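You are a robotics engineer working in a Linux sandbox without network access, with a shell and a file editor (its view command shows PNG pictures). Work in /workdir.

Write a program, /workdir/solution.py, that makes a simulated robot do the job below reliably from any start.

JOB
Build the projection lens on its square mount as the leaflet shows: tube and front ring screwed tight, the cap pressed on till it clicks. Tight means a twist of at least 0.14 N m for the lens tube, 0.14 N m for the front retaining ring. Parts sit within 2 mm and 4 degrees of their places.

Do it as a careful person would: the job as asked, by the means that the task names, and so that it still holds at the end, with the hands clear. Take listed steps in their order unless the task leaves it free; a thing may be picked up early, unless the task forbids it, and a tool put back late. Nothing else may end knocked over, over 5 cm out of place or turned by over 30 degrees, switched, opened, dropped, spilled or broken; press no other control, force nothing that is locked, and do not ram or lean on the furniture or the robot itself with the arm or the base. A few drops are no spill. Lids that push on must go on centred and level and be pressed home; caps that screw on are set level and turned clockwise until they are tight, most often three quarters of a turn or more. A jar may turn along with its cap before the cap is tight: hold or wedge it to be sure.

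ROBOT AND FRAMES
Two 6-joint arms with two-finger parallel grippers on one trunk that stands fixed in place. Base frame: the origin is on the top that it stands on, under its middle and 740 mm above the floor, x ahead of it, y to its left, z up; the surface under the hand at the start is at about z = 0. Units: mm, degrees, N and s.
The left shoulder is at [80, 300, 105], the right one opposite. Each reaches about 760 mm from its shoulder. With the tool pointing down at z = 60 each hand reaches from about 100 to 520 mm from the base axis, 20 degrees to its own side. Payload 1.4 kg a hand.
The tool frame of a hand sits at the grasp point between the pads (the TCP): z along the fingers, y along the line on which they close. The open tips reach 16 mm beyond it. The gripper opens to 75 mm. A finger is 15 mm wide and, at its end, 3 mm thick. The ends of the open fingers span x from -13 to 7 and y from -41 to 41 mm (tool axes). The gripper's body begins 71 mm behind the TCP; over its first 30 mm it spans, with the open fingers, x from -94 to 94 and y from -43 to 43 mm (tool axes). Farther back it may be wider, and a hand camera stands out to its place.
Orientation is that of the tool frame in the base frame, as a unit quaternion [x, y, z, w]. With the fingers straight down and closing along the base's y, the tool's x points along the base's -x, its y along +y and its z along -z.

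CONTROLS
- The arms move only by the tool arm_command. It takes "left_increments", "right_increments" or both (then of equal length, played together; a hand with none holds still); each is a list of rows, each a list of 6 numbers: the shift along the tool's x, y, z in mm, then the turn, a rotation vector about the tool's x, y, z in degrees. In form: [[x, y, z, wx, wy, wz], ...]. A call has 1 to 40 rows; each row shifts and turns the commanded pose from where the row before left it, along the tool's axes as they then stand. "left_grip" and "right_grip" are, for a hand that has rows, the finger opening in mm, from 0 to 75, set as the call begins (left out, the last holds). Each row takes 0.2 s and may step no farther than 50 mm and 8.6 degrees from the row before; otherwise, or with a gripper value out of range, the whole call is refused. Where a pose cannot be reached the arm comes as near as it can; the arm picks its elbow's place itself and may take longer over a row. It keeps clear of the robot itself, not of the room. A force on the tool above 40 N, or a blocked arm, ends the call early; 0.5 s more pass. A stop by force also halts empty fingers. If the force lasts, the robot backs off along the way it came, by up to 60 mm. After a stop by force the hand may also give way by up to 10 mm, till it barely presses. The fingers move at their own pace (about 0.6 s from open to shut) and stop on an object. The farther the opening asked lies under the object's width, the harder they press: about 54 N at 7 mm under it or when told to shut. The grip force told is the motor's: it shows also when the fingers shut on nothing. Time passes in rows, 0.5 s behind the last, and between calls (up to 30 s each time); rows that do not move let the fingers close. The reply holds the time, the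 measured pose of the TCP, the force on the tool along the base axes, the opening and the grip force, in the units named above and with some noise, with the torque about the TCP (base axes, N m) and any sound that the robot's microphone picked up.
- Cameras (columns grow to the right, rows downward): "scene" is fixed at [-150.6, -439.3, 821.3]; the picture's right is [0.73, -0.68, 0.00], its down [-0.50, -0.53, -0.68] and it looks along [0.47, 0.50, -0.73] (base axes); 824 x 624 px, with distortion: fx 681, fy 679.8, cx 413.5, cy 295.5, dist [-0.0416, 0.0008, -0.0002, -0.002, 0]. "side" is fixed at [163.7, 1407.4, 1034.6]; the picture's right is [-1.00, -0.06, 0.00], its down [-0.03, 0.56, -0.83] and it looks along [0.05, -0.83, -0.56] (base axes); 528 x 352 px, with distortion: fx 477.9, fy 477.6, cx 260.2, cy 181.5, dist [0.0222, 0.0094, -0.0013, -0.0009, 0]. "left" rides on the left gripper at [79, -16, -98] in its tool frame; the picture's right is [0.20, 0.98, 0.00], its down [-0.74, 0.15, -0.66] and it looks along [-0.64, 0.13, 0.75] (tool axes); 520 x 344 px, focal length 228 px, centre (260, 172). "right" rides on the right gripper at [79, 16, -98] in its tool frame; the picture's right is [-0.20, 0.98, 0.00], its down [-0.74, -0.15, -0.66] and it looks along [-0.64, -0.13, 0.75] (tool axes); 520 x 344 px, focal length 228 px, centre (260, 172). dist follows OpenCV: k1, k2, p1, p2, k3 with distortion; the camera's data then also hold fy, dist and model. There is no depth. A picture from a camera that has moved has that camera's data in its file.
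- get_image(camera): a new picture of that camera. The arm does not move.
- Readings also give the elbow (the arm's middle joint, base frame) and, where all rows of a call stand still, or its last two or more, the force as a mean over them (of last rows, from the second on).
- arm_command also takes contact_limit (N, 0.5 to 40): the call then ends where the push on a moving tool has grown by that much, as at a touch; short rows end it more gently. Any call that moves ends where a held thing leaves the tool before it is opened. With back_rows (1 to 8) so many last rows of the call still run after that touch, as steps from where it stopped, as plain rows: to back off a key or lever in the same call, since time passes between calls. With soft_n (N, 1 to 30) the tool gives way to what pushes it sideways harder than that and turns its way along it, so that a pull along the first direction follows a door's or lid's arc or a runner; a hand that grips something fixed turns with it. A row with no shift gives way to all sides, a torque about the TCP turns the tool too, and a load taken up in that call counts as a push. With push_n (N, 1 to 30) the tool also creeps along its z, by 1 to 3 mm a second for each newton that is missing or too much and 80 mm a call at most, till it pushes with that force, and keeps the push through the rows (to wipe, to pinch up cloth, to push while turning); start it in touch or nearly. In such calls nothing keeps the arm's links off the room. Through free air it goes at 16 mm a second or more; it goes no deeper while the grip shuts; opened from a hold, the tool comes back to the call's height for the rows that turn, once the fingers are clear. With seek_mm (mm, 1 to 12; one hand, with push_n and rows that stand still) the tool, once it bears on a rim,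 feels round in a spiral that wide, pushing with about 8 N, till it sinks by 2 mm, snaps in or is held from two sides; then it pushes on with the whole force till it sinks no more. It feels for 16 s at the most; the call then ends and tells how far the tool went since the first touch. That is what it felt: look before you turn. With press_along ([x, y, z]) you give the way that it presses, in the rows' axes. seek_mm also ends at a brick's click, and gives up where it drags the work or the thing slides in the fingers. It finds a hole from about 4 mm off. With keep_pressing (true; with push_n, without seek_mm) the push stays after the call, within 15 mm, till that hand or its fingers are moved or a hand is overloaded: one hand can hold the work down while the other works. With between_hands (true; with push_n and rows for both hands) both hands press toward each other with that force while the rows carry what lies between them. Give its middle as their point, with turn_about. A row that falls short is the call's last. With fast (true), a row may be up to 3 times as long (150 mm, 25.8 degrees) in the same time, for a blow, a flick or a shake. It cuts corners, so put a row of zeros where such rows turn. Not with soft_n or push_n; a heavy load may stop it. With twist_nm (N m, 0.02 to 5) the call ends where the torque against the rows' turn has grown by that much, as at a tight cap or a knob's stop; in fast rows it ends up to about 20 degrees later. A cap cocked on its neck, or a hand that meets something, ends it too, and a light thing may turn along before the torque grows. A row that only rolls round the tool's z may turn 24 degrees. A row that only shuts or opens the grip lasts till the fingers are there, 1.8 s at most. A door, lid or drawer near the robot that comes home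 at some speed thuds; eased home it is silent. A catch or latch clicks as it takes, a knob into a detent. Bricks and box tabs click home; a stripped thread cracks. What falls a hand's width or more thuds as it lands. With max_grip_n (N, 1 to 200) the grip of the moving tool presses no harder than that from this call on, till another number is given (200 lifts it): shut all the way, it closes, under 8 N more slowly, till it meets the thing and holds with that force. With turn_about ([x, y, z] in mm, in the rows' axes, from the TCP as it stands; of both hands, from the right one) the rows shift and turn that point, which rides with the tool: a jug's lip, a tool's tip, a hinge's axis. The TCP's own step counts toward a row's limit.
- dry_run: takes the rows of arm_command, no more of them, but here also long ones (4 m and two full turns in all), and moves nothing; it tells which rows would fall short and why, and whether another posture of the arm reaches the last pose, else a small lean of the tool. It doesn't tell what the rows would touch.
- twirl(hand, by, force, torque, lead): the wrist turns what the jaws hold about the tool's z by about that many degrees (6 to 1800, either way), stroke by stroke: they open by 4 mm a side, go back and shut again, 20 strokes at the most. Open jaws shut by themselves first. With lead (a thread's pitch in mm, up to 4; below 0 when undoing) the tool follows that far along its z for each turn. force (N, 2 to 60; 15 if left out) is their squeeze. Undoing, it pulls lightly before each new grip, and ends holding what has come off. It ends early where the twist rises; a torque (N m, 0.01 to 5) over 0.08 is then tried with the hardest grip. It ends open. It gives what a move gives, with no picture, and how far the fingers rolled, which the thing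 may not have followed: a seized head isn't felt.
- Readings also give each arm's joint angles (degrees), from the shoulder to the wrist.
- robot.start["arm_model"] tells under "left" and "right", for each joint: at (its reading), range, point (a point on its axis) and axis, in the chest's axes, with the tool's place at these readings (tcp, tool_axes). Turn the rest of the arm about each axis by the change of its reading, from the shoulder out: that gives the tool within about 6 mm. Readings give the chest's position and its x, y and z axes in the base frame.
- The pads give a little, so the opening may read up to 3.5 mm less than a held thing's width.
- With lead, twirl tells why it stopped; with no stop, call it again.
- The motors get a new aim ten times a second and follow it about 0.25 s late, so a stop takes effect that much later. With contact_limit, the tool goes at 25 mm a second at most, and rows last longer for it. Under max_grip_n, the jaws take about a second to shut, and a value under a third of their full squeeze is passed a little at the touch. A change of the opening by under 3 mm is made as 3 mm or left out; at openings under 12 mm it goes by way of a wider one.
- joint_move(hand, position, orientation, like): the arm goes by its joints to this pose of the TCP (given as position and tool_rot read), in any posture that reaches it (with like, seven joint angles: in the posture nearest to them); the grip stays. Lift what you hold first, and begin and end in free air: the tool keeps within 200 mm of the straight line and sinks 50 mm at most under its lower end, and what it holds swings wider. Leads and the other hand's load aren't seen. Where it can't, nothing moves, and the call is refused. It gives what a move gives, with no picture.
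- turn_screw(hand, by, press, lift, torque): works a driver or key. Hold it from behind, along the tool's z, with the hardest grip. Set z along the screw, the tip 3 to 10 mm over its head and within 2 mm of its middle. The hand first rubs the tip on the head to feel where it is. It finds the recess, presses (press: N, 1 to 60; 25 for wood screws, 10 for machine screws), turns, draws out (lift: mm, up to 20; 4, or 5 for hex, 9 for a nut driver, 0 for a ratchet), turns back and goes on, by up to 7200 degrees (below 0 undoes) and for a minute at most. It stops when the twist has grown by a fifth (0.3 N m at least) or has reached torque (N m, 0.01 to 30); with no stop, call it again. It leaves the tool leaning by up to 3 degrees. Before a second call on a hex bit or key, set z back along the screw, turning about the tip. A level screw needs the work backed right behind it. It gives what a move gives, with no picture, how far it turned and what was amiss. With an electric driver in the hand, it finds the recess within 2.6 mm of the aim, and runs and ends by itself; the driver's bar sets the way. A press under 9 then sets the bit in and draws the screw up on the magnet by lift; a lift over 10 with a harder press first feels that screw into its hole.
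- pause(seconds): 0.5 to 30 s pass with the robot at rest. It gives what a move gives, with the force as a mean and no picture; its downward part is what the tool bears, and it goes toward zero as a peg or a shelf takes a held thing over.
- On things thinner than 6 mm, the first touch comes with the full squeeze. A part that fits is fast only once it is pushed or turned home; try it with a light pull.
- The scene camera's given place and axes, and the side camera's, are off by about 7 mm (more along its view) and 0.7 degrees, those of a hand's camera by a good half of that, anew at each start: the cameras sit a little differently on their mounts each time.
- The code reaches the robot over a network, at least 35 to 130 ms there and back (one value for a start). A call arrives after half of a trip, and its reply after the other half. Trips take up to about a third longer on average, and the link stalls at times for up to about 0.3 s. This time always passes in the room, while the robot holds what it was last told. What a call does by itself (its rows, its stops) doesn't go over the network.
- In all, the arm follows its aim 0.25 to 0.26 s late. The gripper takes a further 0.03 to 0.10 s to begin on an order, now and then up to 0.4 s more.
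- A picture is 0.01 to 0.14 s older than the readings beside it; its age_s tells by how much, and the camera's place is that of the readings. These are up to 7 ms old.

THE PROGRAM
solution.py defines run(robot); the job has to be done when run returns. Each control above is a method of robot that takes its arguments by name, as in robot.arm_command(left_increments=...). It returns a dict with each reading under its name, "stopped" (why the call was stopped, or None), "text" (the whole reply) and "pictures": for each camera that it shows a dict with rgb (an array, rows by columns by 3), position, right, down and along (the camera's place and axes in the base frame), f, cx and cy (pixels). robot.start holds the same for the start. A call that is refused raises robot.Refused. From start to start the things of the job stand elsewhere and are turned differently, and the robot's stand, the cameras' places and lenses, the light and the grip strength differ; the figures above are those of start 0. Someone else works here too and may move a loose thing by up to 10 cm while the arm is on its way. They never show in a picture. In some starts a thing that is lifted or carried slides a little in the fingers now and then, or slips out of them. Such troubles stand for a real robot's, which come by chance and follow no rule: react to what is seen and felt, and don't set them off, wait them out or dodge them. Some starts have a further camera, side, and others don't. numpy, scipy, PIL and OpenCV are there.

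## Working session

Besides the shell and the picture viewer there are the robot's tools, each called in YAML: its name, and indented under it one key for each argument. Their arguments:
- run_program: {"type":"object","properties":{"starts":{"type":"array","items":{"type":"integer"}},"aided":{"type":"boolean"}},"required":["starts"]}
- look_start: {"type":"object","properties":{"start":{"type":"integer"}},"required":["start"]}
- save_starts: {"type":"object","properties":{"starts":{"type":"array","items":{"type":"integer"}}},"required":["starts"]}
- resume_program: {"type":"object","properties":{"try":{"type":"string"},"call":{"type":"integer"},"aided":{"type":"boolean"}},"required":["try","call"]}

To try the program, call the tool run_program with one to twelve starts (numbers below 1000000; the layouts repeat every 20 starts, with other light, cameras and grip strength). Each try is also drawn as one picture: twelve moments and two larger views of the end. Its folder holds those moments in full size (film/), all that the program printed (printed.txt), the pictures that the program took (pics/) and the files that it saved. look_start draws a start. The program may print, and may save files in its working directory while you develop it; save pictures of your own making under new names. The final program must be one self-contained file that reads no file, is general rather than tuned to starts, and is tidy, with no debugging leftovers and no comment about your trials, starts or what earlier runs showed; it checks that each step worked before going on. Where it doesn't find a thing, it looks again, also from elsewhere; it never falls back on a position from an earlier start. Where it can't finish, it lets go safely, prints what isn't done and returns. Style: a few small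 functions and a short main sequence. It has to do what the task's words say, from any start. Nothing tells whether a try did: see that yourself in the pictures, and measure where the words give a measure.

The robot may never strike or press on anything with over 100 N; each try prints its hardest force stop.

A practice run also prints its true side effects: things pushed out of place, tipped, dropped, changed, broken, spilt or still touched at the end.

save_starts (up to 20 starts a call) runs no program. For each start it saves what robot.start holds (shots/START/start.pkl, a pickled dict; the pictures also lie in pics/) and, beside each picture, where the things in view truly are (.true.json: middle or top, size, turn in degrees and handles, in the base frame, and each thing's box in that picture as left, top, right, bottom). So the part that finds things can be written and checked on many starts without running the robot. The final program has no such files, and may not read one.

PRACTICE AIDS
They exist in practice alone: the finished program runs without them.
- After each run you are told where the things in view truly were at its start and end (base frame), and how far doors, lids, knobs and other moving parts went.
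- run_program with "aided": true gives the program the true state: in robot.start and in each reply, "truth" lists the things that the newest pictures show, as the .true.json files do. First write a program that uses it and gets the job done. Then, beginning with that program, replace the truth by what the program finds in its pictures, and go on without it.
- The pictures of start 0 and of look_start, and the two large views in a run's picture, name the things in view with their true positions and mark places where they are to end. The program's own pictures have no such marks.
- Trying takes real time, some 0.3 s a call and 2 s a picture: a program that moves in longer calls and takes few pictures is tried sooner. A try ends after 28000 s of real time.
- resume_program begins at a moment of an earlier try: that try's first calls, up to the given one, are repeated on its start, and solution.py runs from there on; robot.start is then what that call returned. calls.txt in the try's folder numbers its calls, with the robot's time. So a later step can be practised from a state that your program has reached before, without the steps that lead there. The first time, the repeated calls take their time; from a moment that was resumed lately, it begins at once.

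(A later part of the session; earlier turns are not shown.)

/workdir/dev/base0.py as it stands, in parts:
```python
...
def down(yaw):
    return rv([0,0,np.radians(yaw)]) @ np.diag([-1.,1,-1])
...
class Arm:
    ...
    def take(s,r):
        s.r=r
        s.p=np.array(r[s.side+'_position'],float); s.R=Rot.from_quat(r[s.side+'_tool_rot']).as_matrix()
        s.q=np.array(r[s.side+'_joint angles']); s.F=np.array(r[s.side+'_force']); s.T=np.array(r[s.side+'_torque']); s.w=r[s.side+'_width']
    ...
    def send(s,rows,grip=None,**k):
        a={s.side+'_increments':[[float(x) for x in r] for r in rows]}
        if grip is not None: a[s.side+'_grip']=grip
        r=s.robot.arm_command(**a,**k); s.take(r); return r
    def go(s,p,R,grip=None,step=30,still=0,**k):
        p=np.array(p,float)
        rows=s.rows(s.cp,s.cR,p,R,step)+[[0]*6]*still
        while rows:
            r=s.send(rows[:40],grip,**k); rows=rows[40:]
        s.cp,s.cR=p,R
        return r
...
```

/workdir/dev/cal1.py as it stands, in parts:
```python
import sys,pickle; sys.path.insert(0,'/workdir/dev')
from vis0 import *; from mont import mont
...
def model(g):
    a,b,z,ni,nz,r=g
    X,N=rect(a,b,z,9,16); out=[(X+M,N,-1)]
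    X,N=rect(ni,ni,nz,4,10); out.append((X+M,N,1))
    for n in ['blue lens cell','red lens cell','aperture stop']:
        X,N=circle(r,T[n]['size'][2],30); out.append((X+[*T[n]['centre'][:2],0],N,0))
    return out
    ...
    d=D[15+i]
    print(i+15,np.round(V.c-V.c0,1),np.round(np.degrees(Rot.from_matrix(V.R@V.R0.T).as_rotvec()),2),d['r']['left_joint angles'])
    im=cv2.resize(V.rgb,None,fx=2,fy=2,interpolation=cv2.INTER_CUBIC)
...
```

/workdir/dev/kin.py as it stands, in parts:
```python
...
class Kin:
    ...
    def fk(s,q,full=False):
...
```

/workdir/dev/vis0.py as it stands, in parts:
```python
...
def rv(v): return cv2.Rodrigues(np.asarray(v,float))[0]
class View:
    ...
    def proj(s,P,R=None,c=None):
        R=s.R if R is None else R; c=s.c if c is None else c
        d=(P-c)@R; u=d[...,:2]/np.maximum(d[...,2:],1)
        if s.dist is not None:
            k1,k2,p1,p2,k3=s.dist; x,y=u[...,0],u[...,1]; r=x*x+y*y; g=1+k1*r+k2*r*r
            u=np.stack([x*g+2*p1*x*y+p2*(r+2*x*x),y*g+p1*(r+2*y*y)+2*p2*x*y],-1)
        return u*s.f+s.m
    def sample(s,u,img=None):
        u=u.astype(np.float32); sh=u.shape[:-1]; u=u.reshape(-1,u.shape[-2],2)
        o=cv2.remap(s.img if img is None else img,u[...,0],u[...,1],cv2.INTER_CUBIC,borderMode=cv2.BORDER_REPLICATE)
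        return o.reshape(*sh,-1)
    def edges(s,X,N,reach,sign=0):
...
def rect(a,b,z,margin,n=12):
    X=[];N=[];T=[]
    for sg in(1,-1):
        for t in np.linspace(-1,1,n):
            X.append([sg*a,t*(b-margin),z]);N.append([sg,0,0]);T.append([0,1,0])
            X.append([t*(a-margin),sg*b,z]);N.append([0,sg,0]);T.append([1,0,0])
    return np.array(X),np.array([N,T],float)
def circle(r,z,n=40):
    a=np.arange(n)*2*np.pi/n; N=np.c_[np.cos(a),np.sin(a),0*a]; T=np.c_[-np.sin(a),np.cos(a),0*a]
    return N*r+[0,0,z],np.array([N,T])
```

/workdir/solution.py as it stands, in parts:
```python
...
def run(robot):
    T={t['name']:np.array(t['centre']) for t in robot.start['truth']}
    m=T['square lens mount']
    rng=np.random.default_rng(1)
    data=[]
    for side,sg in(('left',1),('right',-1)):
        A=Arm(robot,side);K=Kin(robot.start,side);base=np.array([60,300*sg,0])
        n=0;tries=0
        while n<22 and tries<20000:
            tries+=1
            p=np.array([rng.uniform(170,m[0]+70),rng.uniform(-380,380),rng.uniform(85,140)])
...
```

```bash
cd /workdir; ls runs; head -30 runs/005*/printed.txt | cut -c1-150
```

```text
002_start11
003_start0
004_start0
005_start1
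005_start13
005_start18
005_start5
==> runs/005_start1/printed.txt <==
1 left [349.  86. 135.] -129 [ 0.3  1.2 -5.3] [0.5 0.4 0.5] None
2 left [345.  74. 135.] -1 [-1.8 -2.5 -2.2] [ 0.4  0.7 -0.8] None
3 left [347.  19.  93.] 49 [1.2 2.8 3.2] [-0.1 -0.9 -0.3] None
4 left [320.  81.  87.] -54 [ 1.1  0.4 -2.4] [0.8 0.2 0.4] None
5 left [315.  88.  87.] 22 [ 2.4 -0.4 -1.1] [ 0.3 -0.7 -0.9] None
6 left [298.  56.  92.] -3 [-2.8  1.7 -4.7] [0.6 1.2 0.3] None
7 left [295.  -3.  96.] -65 [1.2 1.3 2. ] [ 0.1 -0.9  0.5] None
8 left [306.   2.  87.] -130 [-0.1  0.8 -3.9] [0.6 0.7 0.4] None
9 left [272.  61. 130.] -105 [ 0.8 -0.8 -0.4] [ 0.9 -0.3 -0.9] None
10 left [295.  95. 117.] -127 [ 0.5 -1.4  3.9] [-1.  -0.6  0.5] None
11 left [360.  88. 113.] -61 [-3.2  0.2  2.8] [-0.3 -0.2 -0.8] None
12 left [397.  72. 117.] 64 [-0.3  0.4 -3. ] [ 0.8  0.1 -0.9] None
13 left [202. -28. 131.] -76 [-0.8  0.1 -4. ] [0.5 0.6 0.4] None
14 left [351. 249. 101.] -62 [-1.  -1.1  0.6] [-0.6 -0.4  0.1] None
15 left [280. 320.  99.] -49 [ 4.4 -1.  -1.8] [-0.7 -0.3 -0.4] None
16 left [312. -43.  88.] -79 [2.1 1.6 3.3] [-0.5 -1.   0. ] None
17 left [244.  81.  99.] -39 [-1.  -1.  -0.6] [ 0.1  0.3 -0.7] None
18 left [279.  58. 105.] -103 [-1.1  0.8  0.4] [-0.4  0.3  0.5] None
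19 left [277. 138.  98.] 6 [ 0.2  1.1 -0.5] [ 0.6 -0.  -0.9] None
20 left [315. 380. 118.] -3 [-2.5 -1.3 -0.2] [0.2 0.5 0.1] None
21 left [240. 191.  94.] -59 [-0.1 -0.9  1. ] [-0.6 -0.4  0.4] None
22 left [252. -63. 105.] 3 [1.5 2.7 3.6] [-0.2 -1.  -0.4] None
t: 71.3
left_position: [253.9, 400.4, 119.9]
left_tool_rot: [-0.216, 0.976, -0.002, 0.001]
left_force: [5.5, 1.5, 1.9]
left_torque: [0.02, -0.04, 0.04]
left_width: 74.9
left_grasp_force: 0.2
left_join

==> runs/005_start13/printed.txt <==
1 left [329.   0.  89.] -50 [-2.7  1.   2.8] [-0.8  0.3  0.6] None
2 left [294. -37. 138.] 36 [ 1.  -0.3 -4.9] [ 0.8  0.2 -0.5] None
3 left [ 316. -109.   97.] -123 [ 1.5  3.  -6.9] [1.1 0.3 0.6] None
4 left [295.  -3.  96.] -65 [ 1.5 -2.5 -5.2] [ 0.5 -0.3 -0.7] None
5 left [306.   2.  87.] -130 [-1.1  1.1 -4.3] [0.6 0.8 0.6] None
6 left [277. -15. 103.] 2 [-3.3 -1.7 -4.1] [ 0.2  1.  -0.6] None
7 left [312. -43.  88.] -79 [-1.7 -0.7  3.4] [-0.5 -0.9  0.2] None
8 left [285. -35.  99.] -49 [-1.1  0.3 -4.6] [ 0.7  0.7 -0.4] None
9 left [302. -34.  85.] -50 [-0.1  0.9  2.6] [-0.6  0.4 -0.1] None
10 left [252. -49. 101.] -16 [ 3.2 -1.3 -5.2] [ 0.5 -0.2 -0.5] None
11 left [282. -34. 115.] -84 [-0.2 -0.5  2. ] [-0.8  0.1  0.7] None
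12 left [251. -26. 100.] -88 [-1.2  0.2 -3.5] [1.  0.1 0.2] None
13 left [363. 153.  92.] -22 [-2.3 -1.  -2.2] [-0.2  1.  -0.6] None
14 left [242. 158. 119.] -32 [ 3.1  0.2 -0.6] [-0.1 -0.5 -0.2] None
15 left [328.  -7. 103.] -135 [-1.5  3.   1.4] [-0.4  0.4  0.8] None
16 left [266. 298.  98.] 18 [ 2.1  0.7 -2.1] [ 0.2 -0.1 -0.8] None
17 left [221.  35. 138.] -13 [-1.4  1.2  0.6] [-0.6  0.2  0.1] None
18 left [267. 272. 136.] -104 [ 1.  -3.1 -0.5] [-0.7 -0.2  0.3] None
19 left [359. 191. 137.] 64 [-0.7  1.6 -3. ] [ 0.5  0.8 -0.3] None
20 left [230.  18.  91.] -86 [-0.7 -0.4  3.9] [-0.9  0.5  0.7] None
21 left [391. 178.  89.] -93 [-2.8  0.8 -0.1] [-0.1 -0.6  0.4] None
22 left [301. 211. 117.] -73 [ 1.2 -1.5 -2.2] [-0.7  0.2 -0.3] None
t: 71.8
left_position: [251.9, 399.7, 119.8]
left_tool_rot: [-0.211, 0.977, -0.002, -0.001]
left_force: [-0.3, -1.5, -0.9]
left_torque: [-0.02, -0.08, -0.09]
left_width: 75.1
left_grasp_force: 0.1
lef

==> runs/005_start18/printed.txt <==
1 left [220. -11. 139.] 30 [-4.   1.9  0.3] [-0.2  0.4 -0.3] None
2 left [236. -39. 105.] -141 [ 2.4  0.6 -3.5] [ 0.7 -0.1  0.6] None
3 left [294.   0.  89.] -54 [-2.5 -0.8  0.8] [-0.3  0.4 -0.5] None
4 left [308.  19.  93.] 45 [ 1.  -2.4 -4.7] [ 0.7 -0.  -0.5] None
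5 left [239.   3.  86.] -60 [ 2.3  0.9 -4.7] [ 0.8 -0.   0.7] None
6 left [309.  22. 119.] -141 [-1.5 -3.4 -4.4] [0.4 0.9 0.2] None
7 left [264. -16. 115.] -115 [3.4 0.5 0.2] [ 0.  -0.8 -0.2] None
8 left [334.  12. 102.] -112 [-4.3 -1.   1.8] [0.2 0.6 0.3] None
9 left [299.  43. 108.] 36 [-2.1 -2.5 -2.9] [ 0.1  0.9 -0.5] None
10 left [257. -22. 133.] -131 [ 0.   0.6 -0.1] [-0.   0.2  0.6] None
11 left [268.  -3.  96.] -69 [-0.7  0.1 -2.1] [ 0.7 -0.3 -0.7] None
12 left [240.  -2.  95.] 5 [-1.3 -2.8 -4.2] [ 0.1  0.4 -0.6] None
13 left [236.  47. 135.] 17 [ 1.4 -1.1 -3.7] [ 0.7 -0.2 -0.5] None
14 left [221.  83. 131.] -110 [-0.3 -1.4 -2.2] [0.1 0.8 0.6] None
15 left [250.  61. 130.] -108 [-0.7  2.7 -2.4] [1.1 0.2 0.2] None
16 left [262. 221. 140.] -26 [ 0.5 -4.5 -2.3] [-0.2  0.1 -0.7] None
17 left [314. 297. 139.] -27 [-3.3  0.8 -0.6] [0.7 0.7 0.3] None
18 left [249. 233.  98.] 50 [ 2.7 -1.7  1.9] [-0.4  0.1 -0.3] None
19 left [284. 243. 136.] -82 [-2.4 -0.4 -1.1] [-0.1  0.2  0.7] None
20 left [194. -13. 105.] -58 [ 3.5  3.4 -0.9] [-0.  -0.3 -0.3] None
21 left [227. 167.  87.] -131 [-1.7 -4.8  0.5] [-0.   0.3  0.4] None
22 left [253. 143. 132.] -61 [-0.6  0.6  0.1] [ 0.4 -0.6 -0.8] None
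t: 75.7
left_position: [252.3, 401.2, 119.5]
left_tool_rot: [-0.211, 0.977, 0.003, -0.002]
left_force: [4.2, 1.6, 2.6]
left_torque: [0.0, 0.03, 0.02]
left_width: 74.9
left_grasp_force: 0.1
left_joint 

==> runs/005_start5/printed.txt <==
1 left [375. -61. 100.] -145 [-1.3  0.7  3.3] [-0.7  0.   0.4] None
2 left [ 316. -109.   97.] -123 [ 0.9  1.8 -7.1] [ 1.3  0.3 -0.2] None
3 left [312. -43.  88.] -79 [ 1.1 -2.2 -5.6] [ 0.7 -0.3 -0.7] None
4 left [302. -34.  85.] -50 [-1.3  0.1 -5.1] [ 0.4  0.7 -0.5] None
5 left [259. -95. 133.] -21 [1.5 1.9 2.2] [-0.3 -0.7 -0.2] None
6 left [245. -87.  87.] -77 [1.8 0.3 3. ] [-0.6 -0.7  0.6] None
7 left [285. -27.  87.] -124 [-4.1 -2.2 -4.4] [0.7 0.9 0. ] None
8 left [285. -26. 118.] -134 [ 1.  -2.4 -4.1] [0.  0.5 0.5] None
9 left [268. -59.  99.] -16 [-0.7 -2.4  2.2] [-0.6 -0.1 -1. ] None
10 left [344. -55. 121.] -146 [ 0.4 -1.6 -7.7] [ 0.8  0.3 -0. ] None
11 left [267. -24. 105.] -80 [ 1.  -0.2 -5.7] [ 0.6  0.7 -0.5] None
12 left [328. -23. 105.] -100 [-0.6  1.   0.7] [-0.  -0.7 -0.1] None
13 left [191.   8. 121.] -133 [ 0.8 -2.6 -4.2] [-0.3  0.6  0.2] None
14 left [296. 185. 132.] -33 [ 1.2 -0.6 -2.8] [ 0.5  0.5 -0.7] None
15 left [247. 229. 127.] -89 [ 3.7 -1.2 -0.7] [ 0.1 -0.3 -0.2] None
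16 left [235.  56. 109.] -39 [-0.5  1.2 -0.5] [-0.6  0.1 -0.3] None
17 left [286. 267. 104.] -91 [ 4.7 -1.8 -1.7] [-0.1 -0.2 -0. ] None
18 left [326. -74. 120.] -81 [-0.8  0.1  3.3] [-1.  -0.1 -0.5] None
19 left [362. 248.  92.] -55 [ 2.7 -3.3 -3.1] [-0.6 -0.1 -0.2] None
20 left [254.  44.  85.] -141 [-0.4  4.5  1.4] [ 0.3 -0.3  0.4] None
21 left [212.  70. 133.] -31 [-0.  -3.  -3.4] [-0.4  0.4 -0.8] None
22 left [254. 208. 140.] -77 [ 2.8 -3.4 -2.1] [-0.2 -0.2 -0.1] None
t: 65.5
left_position: [250.1, 401.4, 119.4]
left_tool_rot: [-0.213, 0.977, 0.005, -0.005]
left_force: [4.5, 1.6, 1.9]
left_torque: [0.05, 0.07, 0.03]
left_width: 75.0
left_grasp_force: 0.1
left_joint
```

```bash
cd /workdir; cat > dev/cal2.py <<'EOF'
import sys,pickle; sys.path.insert(0,'/workdir/dev')
from vis0 import *; from mont import mont
from scipy.optimize import least_squares
np.set_printoptions(suppress=True,linewidth=160)
def fitview(pic,T):
    V=View(pic); M=np.array([*T['square lens mount']['centre'][:2],0])
    X,N=rect(45.35,52.43,8,9,16); mod=[(X+M,N,-1)]
    for n in ['blue lens cell','red lens cell','aperture stop','gold lens cell','orange dust cap','ribbed grip ring']:
        if n not in T: continue
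        X,N=circle(T[n]['size'][0]/2-.2,T[n]['size'][2],30); X=X+[*T[n]['centre'][:2],0]
        k=np.sum(N[0]*(X-V.c),1)>0
        mod.append((X[k],N[:,k],0))
    u=V.proj(M)
    if not(30<u[0]<490 and 15<u[1]<175) or (M-V.c)@V.R[:,2]<50: return None
    # coarse search over shift
    g=V.img.mean(2,keepdims=True); X,N,_=mod[0]
    S=np.stack(np.meshgrid(np.arange(-36,37,1.5),np.arange(-36,37,1.5),[0]),-1).reshape(-1,1,3)
    a=V.sample(V.proj(X-2.5*N[0]+S),g)[...,0];b=V.sample(V.proj(X+2.5*N[0]+S),g)[...,0]
    sc=np.clip(a-b,-10,30).mean(1); V.c=V.c-S[np.argmax(sc),0]
    for reach,k in((7,1),(5,1),(3,1),(5,9),(3,9),(2,9),(1.5,9)):
        o=[]
        for j,(X,N,sg) in enumerate(mod[:k]):
            e,n,w,pr,kk=V.edges(X,N,reach,sg); w=(w>6)*1.
            w*=pr[:,-1].mean(1)>65
            if j>0: w*=.5*((X-V.c)@V.R[:,2]>50)
            o.append((e,n,w))
        def res(x):
            R=rv(x[3:])@V.R; c=V.c+x[:3]
            return np.r_[np.concatenate([w*np.sum((V.proj(X,R,c)-e)*n,1) for (X,N,_),(e,n,w) in zip(mod,o)]),x[:3]/20,x[3:]/.1]
        r=least_squares(res,np.zeros(6),loss='cauchy',f_scale=reach/4,x_scale=[1,1,1,.01,.01,.01]); x=r.x
        V.R=rv(x[3:])@V.R;V.c=V.c+x[:3]
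    f=r.fun[:64][o[0][2]>0]
    return V,len(f),np.median(abs(f)),r.jac
if __name__=='__main__':
  out={}
  for run in ['005_start1','005_start5','005_start13','005_start18']:
    P=pickle.load(open(f'runs/{run}/data.pkl','rb'));D=P['data']
    print(run)
    for i,d in enumerate(D):
        T={t['name']:t for t in d['truth']}
        if 'square lens mount' not in T: continue
        r=fitview(d['pic'],T)
        if r is None or r[1]<35 or r[2]>.25: continue
        V=r[0]
        q=np.array(d['r'][d['side']+'_joint angles'])[[0,1,3,4,5,6]]
        Rt=Rot.from_quat(d['r'][d['side']+'_tool_rot']).as_matrix()
        out.setdefault((run,d['side']),[]).append((q,V.c0,V.R0,V.c,V.R,r[3].T@r[3],d['cp'],d['cR'],np.array(d['r'][d['side']+'_position']),Rt))
        az=np.radians(-q[0] if d['side']=='left' else q[0]); Z=rv([0,0,-az])
        if run in('005_start1','005_start13'): print(d['side'][0],i,r[1],round(r[2],2),np.round(Z@(V.c-V.c0),1),np.round(Z@np.degrees(Rot.from_matrix(V.R@V.R0.T).as_rotvec()),1),np.round(q))
  pickle.dump(out,open('/tmp/poses.pkl','wb'))
EOF
python3 dev/cal2.py
```

```text
005_start1
l 0 61 0.08 [5.3 2.8 5.3] [2.8 2.5 1. ] [ 43.  20.  79.  82.  89. -85.]
l 1 40 0.1 [ 0.3  0.1 -1.4] [3.3 1.7 1.2] [38. 22. 76. 75. 96. 36.]
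l 2 56 0.08 [ 1.8  6.  -4.6] [2.8 2.  1. ] [40. 30. 72. 78. 95. 88.]
l 3 55 0.19 [2.8 2.2 5.2] [3.2 2.5 1.4] [ 40.  18.  91.  64.  86. -14.]
l 4 57 0.16 [ 3.9  5.4 -2.6] [2.2 2.3 0.6] [29. 22. 90. 71. 80. 50.]
l 5 61 0.1 [ 2.9  4.4 -1.4] [3.3 2.2 1.3] [41. 21. 87. 70. 90. 39.]
l 6 55 0.11 [1.4 3.4 4.5] [3.6 1.9 1.4] [ 51.  34.  67.  78.  84. -14.]
l 7 53 0.09 [1.2 2.2 6.6] [3.3 1.4 0.9] [ 60.  32.  74.  78.  98. -70.]
l 8 61 0.13 [1.2 3.1 8. ] [3.3 2.4 1. ] [ 51.  11.  90.  73.  83. -54.]
l 9 56 0.13 [2.3 2.8 7.4] [3.  1.5 1.2] [ 52.  12.  93.  77.  95. -74.]
l 10 58 0.09 [ 2.5 -2.6  6.4] [3.8 1.8 1.2] [ 40.  26.  74.  76.  95. -22.]
l 11 42 0.07 [ 1.9  2.4 -5.2] [2.1 2.3 0.9] [23. 24. 80. 70. 78. 87.]
l 12 59 0.12 [-1.3  6.8  4.6] [2.7 2.5 1.4] [66. 21. 79. 72. 86. -9.]
l 16 62 0.1 [3.5 6.4 3. ] [2.6 2.8 0.8] [ 47.   8. 102.  65.  86.   8.]
l 17 59 0.07 [1.  3.4 6.4] [3.1 1.9 1.3] [ 56.  14.  94.  69.  95. -47.]
l 18 50 0.09 [ 4.7  4.3 -0.7] [2.9 2.3 0.6] [ 30.  11. 100.  73.  88.  35.]
r 22 61 0.09 [ 3.9 -3.9 -0.5] [-1.2  2.7  1.6] [ 68.  36.  60.  82. 103. -64.]
r 23 56 0.11 [ 3.7 -4.5  1.8] [-1.1  2.2  2.1] [ 49.  43.  49.  82.  88. -35.]
r 24 59 0.08 [ 4.2 -5.4  0.5] [-0.9  2.3  1.8] [ 59.  35.  69.  78.  88. -57.]
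r 25 55 0.17 [ 0.  -4.1 -5.7] [-1.1  2.5  2.2] [53. 38. 62. 75. 92. 68.]
r 26 56 0.1 [ 3.4 -1.9 -4. ] [-1.5  2.5  2. ] [48. 30. 65. 80. 84. 56.]
r 27 49 0.1 [ 0.2 -0.6 -3.4] [-1.3  1.1  2.3] [37. 31. 71. 84. 81. 74.]
r 28 50 0.09 [-0.2 -1.1 -4.7] [-1.4  1.4  2.3] [37. 26. 81. 69. 79. 76.]
r 29 53 0.13 [ 7.4 -8.   3.3] [-0.7  3.3  1.7] [48. 44. 47. 81. 81. -8.]
r 30 58 0.09 [ 2.3 -4.3  1.4] [-1.4  2.1  1.7] [ 48.  34.  57.  80.  84. -18.]
r 31 53 0.09 [ 0.6 -4.2 -1.3] [-1.3  2.1  2.1] [48. 27. 74. 69. 90. 27.]
r 32 53 0.12 [ 3.9 -4.5  1.9] [-0.9  2.1  2. ] [ 43.  32.  61.  78.  84. -31.]
r 40 44 0.08 [ 1.4 -2.9  1.3] [-1.4  2.1  2.2] [40. 34. 57. 80. 90. 17.]
005_start5
005_start13
l 0 59 0.09 [-3.3 -2.5  3.6] [0.8 0.7 1.3] [50. 30. 73. 68. 94. -0.]
l 1 64 0.1 [ 2.4 -2.5  0.9] [1.1 0.7 1. ] [47. 29. 67. 80. 86. 83.]
l 3 55 0.14 [-2.7 -3.   3.9] [1.3 0.8 0.8] [ 51.  35.  66.  78.  84. -15.]
l 4 53 0.09 [-3.9  1.2  4.4] [1.  0.8 1.2] [ 60.  32.  75.  77.  98. -70.]
l 5 55 0.05 [ 1.5 -4.2  1.2] [0.9 0.5 1. ] [54. 34. 66. 83. 99. 56.]
l 6 60 0.07 [-3.3 -2.3  4.4] [1.2 0.8 0.9] [ 54.  44.  50.  83.  83. -25.]
l 7 55 0.14 [-3.6 -2.3  2.3] [1.  0.8 1. ] [54. 30. 72. 68. 85.  4.]
l 8 56 0.16 [-3.2 -2.1  2.9] [0.6 0.8 1.1] [56. 30. 74. 64. 96.  5.]
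l 9 60 0.14 [ 0.3 -1.8  1.2] [0.9 1.  1.2] [56. 31. 72. 71. 89. 40.]
l 10 59 0.08 [-2.6 -3.1  3.3] [1.  0.8 1.3] [ 62.  39.  55.  85.  97. -22.]
l 11 56 0.1 [-3.7 -2.4  4.1] [1.2 1.2 0.9] [ 59.  30.  73.  74.  82. -28.]
l 14 55 0.11 [-3.6  2.2  4.2] [0.5 1.1 1.1] [ 59.  27.  79.  70. 101. -76.]
l 16 50 0.12 [ 1.  -3.2  4.1] [0.7 0.9 1.4] [54. 12. 88. 77. 91. 41.]
l 19 52 0.1 [-5.6 -0.9  4. ] [0.8 1.2 1.1] [ 62.  11.  99.  59.  90. -23.]
r 22 53 0.07 [-2.2  1.3  1. ] [ 0.  -0.6 -1.3] [ 46.  28.  79.  81.  87. -42.]
r 23 60 0.05 [-1.5  2.2  2. ] [ 0.4 -0.1 -0.6] [ 40.  24.  79.  78.  89. -22.]
r 24 52 0.07 [-0.6 -2.6  2.5] [ 0.5  0.  -0.7] [44. 19. 91. 66. 90. 61.]
r 26 48 0.11 [ 1.1 -1.5  3.6] [ 1.   0.1 -0.6] [35. 29. 76. 76. 93. 31.]
r 27 54 0.05 [ 2.8 -3.6  3.6] [ 0.7  0.2 -1. ] [38. 40. 58. 84. 95. 72.]
r 28 54 0.07 [ 3.4 -3.9  3.7] [ 0.8  0.6 -1.1] [40. 42. 52. 85. 91. 46.]
r 29 53 0.06 [-2.3  1.4  2.7] [ 0.3 -0.1 -0.5] [ 34.  20.  87.  63.  87. -28.]
r 31 62 0.09 [-3.7  0.8  2.4] [ 0.  -0.3 -1.1] [ 41.  23.  81.  77.  81. -56.]
r 32 59 0.1 [ 5.7 -4.1  2.8] [ 0.7  1.4 -0.6] [25. 26. 81. 75. 79. 83.]
r 33 39 0.08 [ 5.7 -6.1  5.2] [ 1.5  1.4 -0.7] [22. 21. 82. 74. 81. 64.]
r 37 53 0.06 [ 0.8  2.5 -0.5] [ 0.2  0.  -1.2] [ 68.  33.  72.  84.  94. -20.]
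r 43 58 0.08 [-0.2  1.7  1.8] [ 0.3  0.1 -1. ] [57. 19. 83. 75. 91.  7.]
005_start18
```

```bash
cd /workdir; cat > dev/cal3.py <<'EOF'
import sys,pickle; sys.path.insert(0,'/workdir/dev')
from kin import *
np.set_printoptions(suppress=True,linewidth=160,precision=2)
out=pickle.load(open('/tmp/poses.pkl','rb'))
def cols(K,q,c,Rt,cp,cR,p,use):
    _,_,J,A,P,Ts=K.fk(np.radians(q),True)
    Jc=np.vstack([np.cross(A,c-P).T,A.T])*np.pi/180   # per degree
    C=[Jc]; pr=[np.full(6,2.)]
    C.append(np.block([[Rt,np.zeros((3,3))],[np.zeros((3,3)),Rt*np.pi/180]])); pr.append([4,4,4,.4,.4,.4])
    # gravity torques
    ms=[(1.5,1,(P[1]+P[2])/2),(1.,2,(P[2]+P[3])/2),(.45,3,P[3]),(.4,4,P[4]),(.7,5,P[5]+Rt[:,2]*40)]
    tau=np.array([sum(m*A[j]@np.cross(x-P[j],[0,0,-9.81e-3]) for m,l,x in ms if l>=j) for j in range(6)])
    if 'g' in use: C.append(Jc*tau); pr.append([.01,.3,.3,1,1,1])
    if 'b' in use:
        dq=np.linalg.solve(J,np.r_[cp-p,Rot.from_matrix(cR@Rt.T).as_rotvec()])
        C.append(Jc*np.sign(dq)); pr.append(np.full(6,.3))
    if 's' in use: C.append(Jc*np.tanh(tau/.03)); pr.append(np.full(6,.3))
    if 'k' in use: C.append(Jc*(np.radians(q)-np.radians([45,25,75,75,90,0]))); pr.append(np.full(6,1))
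    if 'p' in use: C.append(np.eye(6)[:,:3]); pr.append(np.full(3,2))
    return np.hstack(C),np.concatenate(pr)
for use in ['','g','b','s','k','p','gb','gk','gs','gbk']:
  tot=[];chi=0
  for key,L in out.items():
    S=pickle.load(open(f'runs/{key[0]}/data.pkl','rb'))['start']; K=Kin(S,key[1])
    As=[];bs=[];Es=[]
    for q,c0,R0,c,R,H,cp,cR,p,Rt in L:
        C,pr=cols(K,q,c0,Rt,cp,cR,p,use); e=np.r_[c-c0,Rot.from_matrix(R@R0.T).as_rotvec()]
        cov=np.linalg.inv(H)*.3**2+np.diag([.2,.2,.3,.001,.001,.001])**2; W=np.linalg.cholesky(np.linalg.inv(cov)).T
        As.append(W@C);bs.append(W@e);Es.append((C,e,c,Rt,p))
    A=np.vstack(As+[np.diag(1/pr)]);b=np.concatenate(bs+[0*pr])
    for it in range(5):
        w=np.ones(len(b)) if it==0 else 1/np.sqrt(1+(r/2)**2); w[-len(pr):]=1
        x=np.linalg.lstsq(A*w[:,None],b*w,rcond=None)[0]; r=A@x-b
    chi+=np.sum(np.log(1+(r/2)**2))
    for C,e,c,Rt,p in Es:
        d=e-C@x; tot.append(np.r_[d[:3]+np.cross(d[3:],p-c),np.degrees(d[3:])])
    if use in('','gbk'): print(key,len(L),x)
  print(use,round(chi),1.48*np.median(np.abs(tot),0))
EOF
python3 dev/cal3.py
```

```text
('005_start1', 'left') 16 [-0.24  1.69 -2.09  2.45  2.71  0.74 -1.19  0.53 -1.31 -0.47  0.42 -0.03]
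('005_start1', 'right') 12 [-0.24  2.07 -1.9   1.98  0.87 -2.29 -0.64  2.13 -2.85 -0.05  0.1  -0.13]
('005_start5', 'left') 14 [ 1.82 -0.75  0.54 -1.65  2.21 -0.77  0.04  0.77  4.97  0.01 -0.16  0.01]
('005_start5', 'right') 17 [ 0.81 -1.38  2.54 -3.28 -1.17 -2.6  -1.12 -1.09 -6.15 -0.4   0.03 -0.08]
('005_start13', 'left') 14 [ 0.06  0.06  0.45  0.11  1.04  1.02  1.42 -1.15 -4.99  0.08  0.25 -0.02]
('005_start13', 'right') 12 [-0.44 -0.55  1.3  -0.91 -0.73  0.38 -1.79  1.29 -4.75  0.34  0.19 -0.01]
('005_start18', 'left') 14 [ 0.71 -0.48  1.29 -1.48  0.53  3.07 -1.75  0.62 -4.27 -0.27 -0.34 -0.13]
('005_start18', 'right') 16 [ 0.72  0.8   0.14 -0.31  2.07 -0.25  9.79  1.32 -7.13 -0.15  0.25 -0.04]
 522 [1.17 1.24 1.17 0.24 0.38 0.26]
g 484 [1.22 1.08 0.97 0.26 0.35 0.25]
b 413 [0.89 0.74 1.03 0.23 0.35 0.13]
s 515 [1.18 1.26 1.18 0.25 0.38 0.25]
k 437 [1.   0.88 1.   0.25 0.32 0.2 ]
p 439 [0.92 0.73 0.85 0.21 0.33 0.23]
gb 371 [0.93 0.66 0.94 0.24 0.32 0.14]
gk 428 [0.93 0.92 0.94 0.25 0.34 0.22]
gs 477 [1.17 1.07 0.93 0.27 0.34 0.25]
('005_start1', 'left') 16 [-0.2   2.12 -1.54  1.38  2.79  0.83 -1.81  1.1  -4.13 -0.4   0.34 -0.04  0.   -0.09  0.08  1.68 -0.16  0.   -0.05 -0.04 -0.04 -0.04 -0.02 -0.09 -0.78 -0.61
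 -0.19  0.49  0.32  0.1 ]
('005_start1', 'right') 12 [-0.18  0.82 -1.04  1.58  1.05 -2.14 -1.65  1.87 -4.12 -0.25  0.17 -0.12 -0.    0.11 -0.08  0.47 -0.03 -0.   -0.13 -0.1   0.07  0.02 -0.01 -0.07 -0.76 -0.32
  0.17 -0.42  0.08  0.02]
('005_start5', 'left') 14 [ 1.37 -0.32  0.12 -1.8   2.2  -0.75 -0.17  0.66  5.91  0.05 -0.04  0.01 -0.   -0.07  0.07  0.47  0.02 -0.   -0.17 -0.05  0.01 -0.01 -0.12 -0.11  2.1   0.27
 -0.56 -0.25 -0.01 -0.  ]
('005_start5', 'right') 17 [ 1.05 -1.32  2.09 -2.45 -1.21 -2.58 -1.64 -1.39 -1.23 -0.42  0.01 -0.08  0.   -0.01 -0.07  0.9   0.4  -0.   -0.2   0.05  0.04 -0.01  0.   -0.04  0.73  0.75
 -0.1  -0.2  -0.78 -0.01]
('005_start13', 'left') 14 [ 0.07 -0.04 -0.13  1.19  1.08  1.08  1.99 -1.2  -1.54  0.12  0.07 -0.03  0.    0.05 -0.14  0.58  0.5   0.   -0.14 -0.03 -0.   -0.03 -0.05 -0.05  0.19  0.33
  0.78 -0.4  -0.95  0.02]
('005_start13', 'right') 12 [-0.37 -0.49  0.34 -0.2  -0.71  0.44 -1.3   0.99 -0.87  0.41  0.08 -0.01  0.    0.01 -0.02  1.36  0.21  0.   -0.17  0.06 -0.04 -0.08 -0.08 -0.04  0.51  0.74
  0.67  0.65 -0.42 -0.04]
('005_start18', 'left') 14 [ 0.59 -1.72  0.6  -0.55  0.5   3.01 -2.27  1.23  1.22 -0.16 -0.27 -0.15 -0.    0.13 -0.09  1.37  0.25  0.   -0.13  0.08  0.05 -0.03 -0.12 -0.02  0.16  0.55
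  0.56 -0.17 -0.47 -0.02]
('005_start18', 'right') 16 [ 0.76 -0.73 -2.39  1.04  2.09 -0.22  9.79  1.09 -0.92 -0.29  0.2  -0.03 -0.    0.18  0.22  0.1  -0.3  -0.   -0.08 -0.09 -0.01  0.   -0.2  -0.06 -0.25 -0.36
  0.27 -1.21  0.59 -0.09]
gbk 335 [0.85 0.64 0.94 0.23 0.34 0.14]
```

```bash
cd /workdir; cat > solution.py <<'EOF'
import sys; sys.path.insert(0,'/workdir/dev')
from base0 import *
from kin import Kin
def run(robot):
    f=open('log.txt','w')
    rng=np.random.default_rng(1)
    A=Arm(robot,'left');K=Kin(robot.start,'left')
    A.go([330,60,100],down(-45),still=1)
    def jerr():
        J=K.fk(np.radians(A.q[K.k]))[2]
        return J,np.degrees(np.linalg.solve(J,np.r_[A.p-A.cp,Rot.from_matrix(A.R@A.cR.T).as_rotvec()]))
    def dither(amp,n,per,sg=np.array([1,1,-1,1,1,1])):
        J,_=jerr(); d=J@np.radians(amp*sg*np.array([.3,.3,.3,.7,.35,.5])); d=np.r_[A.cR.T@d[:3],np.degrees(A.cR.T@d[3:])]
        a=[0]+[(-1)**i*(1-i/n) for i in range(n)]+[0]
        rows=[]
        for x,y in zip(a,a[1:]): rows+=[d*(y-x)]+[np.zeros(6)]*(per-1)
        A.send(rows)
    R=down(-45)
    for name,fn in [('none',lambda:None),('d2_10_1',lambda:dither(2,10,1)),('d3_20_1',lambda:dither(3,20,1)),('d4_38_1',lambda:dither(4,38,1)),('d1.5_10_2',lambda:dither(1.5,10,2)),('d2_18_2',lambda:dither(2,18,2))]:
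        E=[];Q=[]
        for k in range(10):
            A.go(np.array([330,60,100])+rng.uniform(-12,12,3),R); fn()
            E.append(A.p-A.cp);Q.append(jerr()[1])
        print(name,np.round(np.mean(E,0),2),np.round(np.std(E,0),2),np.round(np.mean(Q,0),2),np.round(np.std(Q,0),2),file=f)
    # integrating corrections
    for gain in(1,.7):
      H=[]
      for k in range(8):
        t=np.array([330,60,100])+rng.uniform(-12,12,3); A.go(t,R); h=[]
        for i in range(8):
            e=t-A.p; w=Rot.from_matrix(R@A.R.T).as_rotvec(); h.append(np.linalg.norm(e[:2]))
            A.go(A.cp+gain*e,rv(gain*w)@A.cR)
        H.append(h)
      print(gain,np.round(H,1),file=f)
    # slow descents
    for k in range(4):
        A.go([330,60,130]+rng.uniform(-5,5,3)*0,R); o=[]
        for i in range(10):
            A.go(A.cp-[0,0,4],R); o.append(A.p-A.cp)
        print(np.round(np.array(o).T,1),file=f)
EOF
```

```text
(no output)
```

run_program:
  starts: [1]

```text
start 1: the program ran to its end; ended at 516 s after 299 calls; force stops 1, the hardest at 40 N; side effects: ls mount is still touched; picture: runs/006_start1/film.png
truly, at the start (base frame, mm): blue lens cell middle [230.0, 81.0, 8.0], turned 81.0 degrees; spacer ring middle [414.0, -169.0, 8.0], turned -96.0 degrees; gold lens cell middle [167.0, -119.0, 9.0], turned -109.0 degrees; aperture stop middle [360.0, -36.0, 7.0], turned -2.0 degrees; red lens cell middle [201.0, -10.0, 7.0], turned 163.0 degrees; ribbed grip ring middle [393.0, 352.0, 13.0], turned 40.0 degrees; lens tube middle [238.0, -203.0, 23.0], turned -105.0 degrees; front retaining ring middle [251.0, -101.0, 10.0], turned -61.0 degrees; orange dust cap middle [293.0, 165.0, 6.0], turned -110.0 degrees; dust blower middle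 [665.0, -310.0, 66.0], turned -90.0 degrees; square lens mount middle [330.0, 40.0, 16.0], turned -90.0 degrees; sealed lens paper pack middle [660.0, 430.0, 23.0], turned -85.0 degrees; lens leaflet middle [610.0, 59.0, 133.0], turned -88.0 degrees
truly, at the end (base frame, mm): blue lens cell middle [230.0, 81.0, 8.0], turned 81.0 degrees; spacer ring middle [414.0, -169.0, 8.0], turned -96.0 degrees; gold lens cell middle [167.0, -119.0, 9.0], turned -109.0 degrees; aperture stop middle [360.0, -36.0, 7.0], turned -2.0 degrees; red lens cell middle [201.0, -10.0, 7.0], turned 163.0 degrees; ribbed grip ring middle [393.0, 352.0, 13.0], turned 40.0 degrees; lens tube middle [238.0, -203.0, 23.0], turned -105.0 degrees; front retaining ring middle [251.0, -101.0, 10.0], turned -61.0 degrees; orange dust cap middle [293.0, 165.0, 6.0], turned -110.0 degrees; square lens mount middle [330.0, 40.0, 16.0], turned -90.0 degrees; lens leaflet middle [610.0, 59.0, 133.0], turned -88.0 degrees; dust blower middle [665.0, -310.0, 66.0], turned -90.0 degrees
```

```bash
cd /workdir; cat runs/006*/log.txt
```

```text
none [-1.68 -0.3  -1.28] [1.89 1.45 3.5 ] [-0.04  0.04  0.29 -0.03 -0.58 -0.15] [0.24 0.74 0.41 0.39 0.05 0.33]
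d2_10_1 [-0.15  0.58 -3.63] [0.57 0.36 2.33] [-0.02  0.1   0.72 -0.58  0.03 -0.1 ] [0.07 0.33 0.3  0.37 0.07 0.1 ]
d3_20_1 [  0.97   4.83 -13.71] [0.63 2.2  5.09] [-0.56 -0.29  3.61 -3.1   0.1  -0.61] [0.25 0.32 1.4  1.19 0.09 0.25]
d4_38_1 [  3.45  20.88 -49.95] [ 1.53  6.35 13.35] [ -2.8   -0.27  11.98 -11.89  -0.32  -2.8 ] [0.92 0.35 2.9  3.39 0.74 1.  ]
d1.5_10_2 [  4.65  25.12 -66.7 ] [4.2  3.96 6.35] [ -4.26  -0.17  15.72 -17.04  -2.2   -4.11] [0.3  0.73 0.54 0.91 1.06 0.44]
d2_18_2 [  8.07  24.8  -68.67] [5.7  5.43 6.62] [ -4.6   -0.18  16.16 -18.32  -2.39  -4.32] [0.26 0.58 0.8  1.64 1.16 0.26]
1 [[26.6 11.1  2.5  1.1  1.3  0.7  0.6  0.2]
 [27.  10.7  2.4  0.2  0.9  0.8  0.9  0.4]
 [24.9 13.   2.1  0.8  0.9  0.8  1.   1.1]
 [26.   1.2  0.9  0.7  0.7  1.   0.6  0.2]
 [21.2  6.6  1.1  1.7  1.4  1.9  1.5  1.4]
 [23.1  5.1  1.   1.8  1.1  1.1  2.6  2.4]
 [23.6  5.   0.9  1.   0.4  0.6  0.2  0.4]
 [23.1  4.   1.3  0.7  1.1  1.1  1.1  1.2]]
0.7 [[25.   9.6  2.8  1.1  0.3  0.3  0.4  0.4]
 [20.8 12.1  3.5  1.8  1.5  1.4  0.7  0.4]
 [22.3 11.7  2.8  0.6  0.6  0.6  0.6  0.6]
 [24.1 11.1  2.5  1.9  0.1  0.6  0.5  0.9]
 [24.1 10.2  2.7  0.5  0.6  0.4  0.7  1. ]
 [24.4 11.6  2.5  2.   0.4  0.4  0.5  0.4]
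 [19.9 13.8  3.7  2.6  0.9  1.   0.4  0.3]
 [20.  12.4  4.9  0.7  1.4  0.8  0.3  0.3]]
[[  7.5   8.4   7.7   8.    9.    8.1   8.8   8.9   8.9   7.8]
 [ 23.6  22.7  23.4  23.4  22.9  23.1  23.1  22.8  22.7  23.4]
 [-70.2 -69.3 -68.8 -68.  -66.2 -66.5 -64.8 -62.  -58.3 -55.9]]
[[  6.9   8.2   8.3   8.9   8.6   8.8   9.5   9.9   9.9   9.6]
 [ 24.9  23.8  23.8  23.4  23.5  23.2  22.8  22.4  22.3  22.1]
 [-72.5 -68.9 -67.2 -66.2 -64.8 -64.3 -62.2 -61.1 -57.4 -53.8]]
[[  8.2   8.7   9.1   8.6   9.6   8.9   9.6   9.9  10.   10. ]
 [ 24.5  23.9  23.3  23.3  22.9  23.7  22.9  22.8  22.6  22.8]
 [-71.2 -68.9 -66.8 -66.7 -64.7 -64.7 -63.3 -61.3 -57.8 -54. ]]
[[  6.1   7.9   8.5   9.1   9.1   9.3   9.9   9.8   9.9   9.6]
 [ 25.5  24.2  23.9  23.5  23.2  23.3  23.   23.   22.9  23. ]
 [-72.3 -68.9 -67.6 -66.2 -65.5 -64.4 -62.8 -61.7 -58.1 -54.3]]
```

```bash
cd /workdir; cat > solution.py <<'EOF'
import sys; sys.path.insert(0,'/workdir/dev')
from base0 import *
from kin import Kin
def run(robot):
    f=open('log.txt','w')
    rng=np.random.default_rng(1)
    A=Arm(robot,'left');K=Kin(robot.start,'left')
    A.go([330,60,100],down(-45),still=1)
    def jerr():
        J=K.fk(np.radians(A.q[K.k]))[2]
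        return J,np.degrees(np.linalg.solve(J,np.r_[A.p-A.cp,Rot.from_matrix(A.R@A.cR.T).as_rotvec()]))
    def dither(amp,n,per,sg=np.array([1,1,1,1,1,1]),lo=0):
        J,_=jerr(); d=J@np.radians(amp*sg*np.array([.3,.4,.4,.6,.4,.5]))
        a=[0]+[(-1)**i*(1-(1-lo)*i/n) for i in range(n)]+[0]
        rows=[]
        for x,y in zip(a,a[1:]): rows+=A.rows(A.cp+x*d[:3],rv(x*d[3:])@A.cR,A.cp+y*d[:3],rv(y*d[3:])@A.cR)+[np.zeros(6)]*(per-1)
        A.send(rows)
    R=down(-45)
    s2=np.array([1,1,-1,1,1,1]);s3=np.array([1,1,-1,-1,1,1])
    for name,fn in [('none',lambda:None),('d2_10_1',lambda:dither(2,10,1)),('d2_10_1s2',lambda:dither(2,10,1,s2)),('d2_10_1s3',lambda:dither(2,10,1,s3)),('d3_20_1',lambda:dither(3,20,1)),('d2_20_1lo',lambda:dither(2,20,1,lo=.4)),('d4_38_1',lambda:dither(4,38,1)),('d1.5_10_2',lambda:dither(1.5,10,2)),('d2_18_2',lambda:dither(2,18,2))]:
        E=[];Q=[]
        for k in range(10):
            A.go(np.array([330,60,100])+rng.uniform(-12,12,3),R); fn()
            E.append(A.p-A.cp);Q.append(jerr()[1])
        print(name,np.round(np.mean(E,0),2),np.round(np.std(E,0),2),np.round(np.mean(Q,0),2),np.round(np.std(Q,0),2),file=f)
    for k in range(3):
        A.go([330,60,130]+rng.uniform(-5,5,3)*0,R); o=[]
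        for i in range(10):
            A.go(A.cp-[0,0,4],R); o.append(A.p-A.cp)
        print(np.round(np.array(o).T,1),file=f)
    for k in range(3):
        A.go([330,60,130]+rng.uniform(-5,5,3)*0,R); o=[]
        for i in range(10):
            A.go(A.cp-[0,0,4],R); dither(2,10,1); o.append(A.p-A.cp)
        print(np.round(np.array(o).T,1),file=f)
EOF
```

```text
(no output)
```

run_program:
  starts: [1]
  aided: true

```text
start 1: the program crashed; ended at 239 s after 113 calls; force stops 0; side effects: none; picture: runs/007_start1/film.png
truly, at the start (base frame, mm): blue lens cell middle [230.0, 81.0, 8.0], turned 81.0 degrees; spacer ring middle [414.0, -169.0, 8.0], turned -96.0 degrees; gold lens cell middle [167.0, -119.0, 9.0], turned -109.0 degrees; aperture stop middle [360.0, -36.0, 7.0], turned -2.0 degrees; red lens cell middle [201.0, -10.0, 7.0], turned 163.0 degrees; ribbed grip ring middle [393.0, 352.0, 13.0], turned 40.0 degrees; lens tube middle [238.0, -203.0, 23.0], turned -105.0 degrees; front retaining ring middle [251.0, -101.0, 10.0], turned -61.0 degrees; orange dust cap middle [293.0, 165.0, 6.0], turned -110.0 degrees; dust blower middle [665.0, -310.0, 66.0], turned -90.0 degrees; square lens mount middle [330.0, 40.0, 16.0], turned -90.0 degrees; sealed lens paper pack middle [660.0, 430.0, 23.0], turned -85.0 degrees; lens leaflet middle [610.0, 59.0, 133.0], turned -88.0 degrees
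truly, at the end (base frame, mm): blue lens cell middle [230.0, 81.0, 8.0], turned 81.0 degrees; spacer ring middle [414.0, -169.0, 8.0], turned -96.0 degrees; gold lens cell middle [167.0, -119.0, 9.0], turned -109.0 degrees; aperture stop middle [360.0, -36.0, 7.0], turned -2.0 degrees; red lens cell middle [201.0, -10.0, 7.0], turned 163.0 degrees; ribbed grip ring middle [393.0, 352.0, 13.0], turned 40.0 degrees; lens tube middle [238.0, -203.0, 23.0], turned -105.0 degrees; front retaining ring middle [251.0, -101.0, 10.0], turned -61.0 degrees; orange dust cap middle [293.0, 165.0, 6.0], turned -110.0 degrees; square lens mount middle [330.0, 40.0, 16.0], turned -90.0 degrees; lens leaflet middle [610.0, 59.0, 133.0], turned -88.0 degrees; dust blower middle [665.0, -310.0, 66.0], turned -90.0 degrees
Traceback (most recent call last):
  File "solution.py", line 23, in run
    A.go(np.array([330,60,100])+rng.uniform(-12,12,3),R); fn()
                                                          ~~^^
  File "solution.py", line 20, in <lambda>
    for name,fn in [('none',lambda:None),('d2_10_1',lambda:dither(2,10,1)),('d2_10_1s2',lambda:dither(2,10,1,s2)),('d2_10_1s3',lambda:dither(2,10,1,s3)),('d3_20_1',lambda:dither(3,20,1)),('d2_20_1lo',lambda:dither(2,20,1,lo=.4)),('d4_38_1',lambda:dither(4,38,1)),('d1.5_10_2',lambda:dither(1.5,10,2)),('d2_18_2',lambda:dither(2,18,2))]:
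                                                                                                                                                                                                                                                       ~~~~~~^^^^^^^^
  File "solution.py", line 17, in dither
    A.send(rows)
    ~~~~~~^^^^^^
  File "/workdir/dev/base0.py", line 27, in send
    r=s.robot.arm_command(**a,**k); s.take(r); return r
Refused: the rows must be a list of 1 to 40 entries
```

```bash
cd /workdir; cat runs/007*/log.txt
```

```text
none [-1.68 -0.3  -1.28] [1.89 1.45 3.5 ] [-0.04  0.04  0.29 -0.03 -0.58 -0.15] [0.24 0.74 0.41 0.39 0.05 0.33]
d2_10_1 [-0.96 -0.2  -1.81] [0.47 0.43 1.44] [ 0.13  0.19  0.18 -0.04  0.03  0.04] [0.06 0.22 0.12 0.11 0.05 0.08]
d2_10_1s2 [-0.25 -0.67 -1.65] [0.48 0.27 1.63] [ 0.11  0.3  -0.04 -0.03  0.03  0.03] [0.05 0.37 0.18 0.12 0.03 0.05]
d2_10_1s3 [-0.78 -0.07 -2.28] [0.67 0.4  1.65] [ 0.08  0.08  0.44 -0.3  -0.04 -0.09] [0.06 0.32 0.22 0.17 0.06 0.05]
d3_20_1 [-0.53  0.14 -2.11] [0.37 0.39 0.57] [ 0.07  0.04  0.45 -0.33  0.04 -0.07] [0.05 0.11 0.08 0.05 0.05 0.09]
d2_20_1lo [ 0.3   0.13 -1.25] [0.65 0.67 0.94] [-0.    0.15  0.09 -0.11  0.07 -0.13] [0.05 0.22 0.28 0.14 0.07 0.11]
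```

```bash
cd /workdir; cat >> dev/base0.py <<'EOF'
def dither(A,K,amp=3,n=20):
    J=K.fk(np.radians(A.q[K.k]))[2]; d=J@np.radians(amp*np.array([.3,.4,.4,.6,.4,.5]))
    a=[0]+[(-1)**i*(1-i/n) for i in range(n)]+[0]
    rows=[]
    for x,y in zip(a,a[1:]): rows+=A.rows(A.cp+x*d[:3],rv(x*d[3:])@A.cR,A.cp+y*d[:3],rv(y*d[3:])@A.cR)
    A.send(rows)
def resync(A):
    A.take(A.robot.joint_move(hand=A.side,position=list(A.cp),orientation=list(Rot.from_matrix(A.cR).as_quat())))
def servo(A,p,R,n=6,tol=.5):
    for i in range(n):
        e=p-A.p; w=Rot.from_matrix(R@A.R.T).as_rotvec()
        if np.linalg.norm(e*[1,1,.5])<tol: break
        A.go(A.cp+.7*e,rv(.7*w)@A.cR)
EOF
cat > solution.py <<'EOF'
import sys; sys.path.insert(0,'/workdir/dev')
from base0 import *
from kin import Kin
def run(robot):
    f=open('log.txt','w',buffering=1)
    def log(*a): print(*[np.round(x,1) if isinstance(x,np.ndarray) else x for x in a],file=f)
    A=Arm(robot,'left');K=Kin(robot.start,'left')
    data=[]
    def tr(n,pic=True):
        g=robot.get_image(camera='left')
        data.append(dict(pic=g['pictures']['left'],truth=g['truth'],r={k:v for k,v in A.r.items() if k not in('pictures','truth')}))
        t=[t for t in g['truth'] if t['name']==n][0]
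        return np.array(t['centre']),t['tilt'],t['foot_top_z']
    T={t['name']:t for t in robot.start['truth']}
    M=np.array([330,40,0.])
    top=23
    for n,off in [('blue lens cell',[0,0]),('gold lens cell',[1.5,1.5]),('red lens cell',[-2,2])]:
        c=np.array(T[n]['centre']); h=T[n]['size'][2]
        R=down(np.degrees(np.arctan2(c[1]-300,c[0]-60)))
        A.go([A.cp[0],A.cp[1],100],A.cR); A.go([c[0],c[1],100],R,grip=55); A.go([c[0],c[1],45],R); dither(A,K); servo(A,np.array([c[0],c[1],45]),R)
        A.go(A.cp-[0,0,22],A.cR,step=8); servo(A,np.array([c[0],c[1],22]),R); log(n,'at',A.p,tr(n))
        A.send([[0]*6],0,max_grip_n=20); log('grip',A.w,A.r['left_grasp_force'],A.p,tr(n))
        A.go(A.cp+[0,0,top+30],A.cR); t=tr(n); log('lift',A.w,A.p,t); o=A.R.T@(t[0]-A.p); log('in hand',o)
        R=down(-44); goal=M+[*off,top+h/2+6]-R@o
        A.go(goal+[0,0,10],R); dither(A,K); servo(A,goal,R); log('hover',A.p,goal,tr(n))
        for i in range(9):
            e=goal-A.p; e[2]=0
            r=A.go(A.cp+.5*e-[0,0,2],A.cR,still=2); log('  dn',A.p,np.array(r['left_mean force']),r['stopped'],tr(n))
        A.send([[0]*6],50); log('open',tr(n)); A.go(A.cp+[0,0,40],A.cR); t=tr(n); log('up',t); top=t[2][1]
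    pickle.dump(data,open('data.pkl','wb'))
EOF
```

```text
(no output)
```

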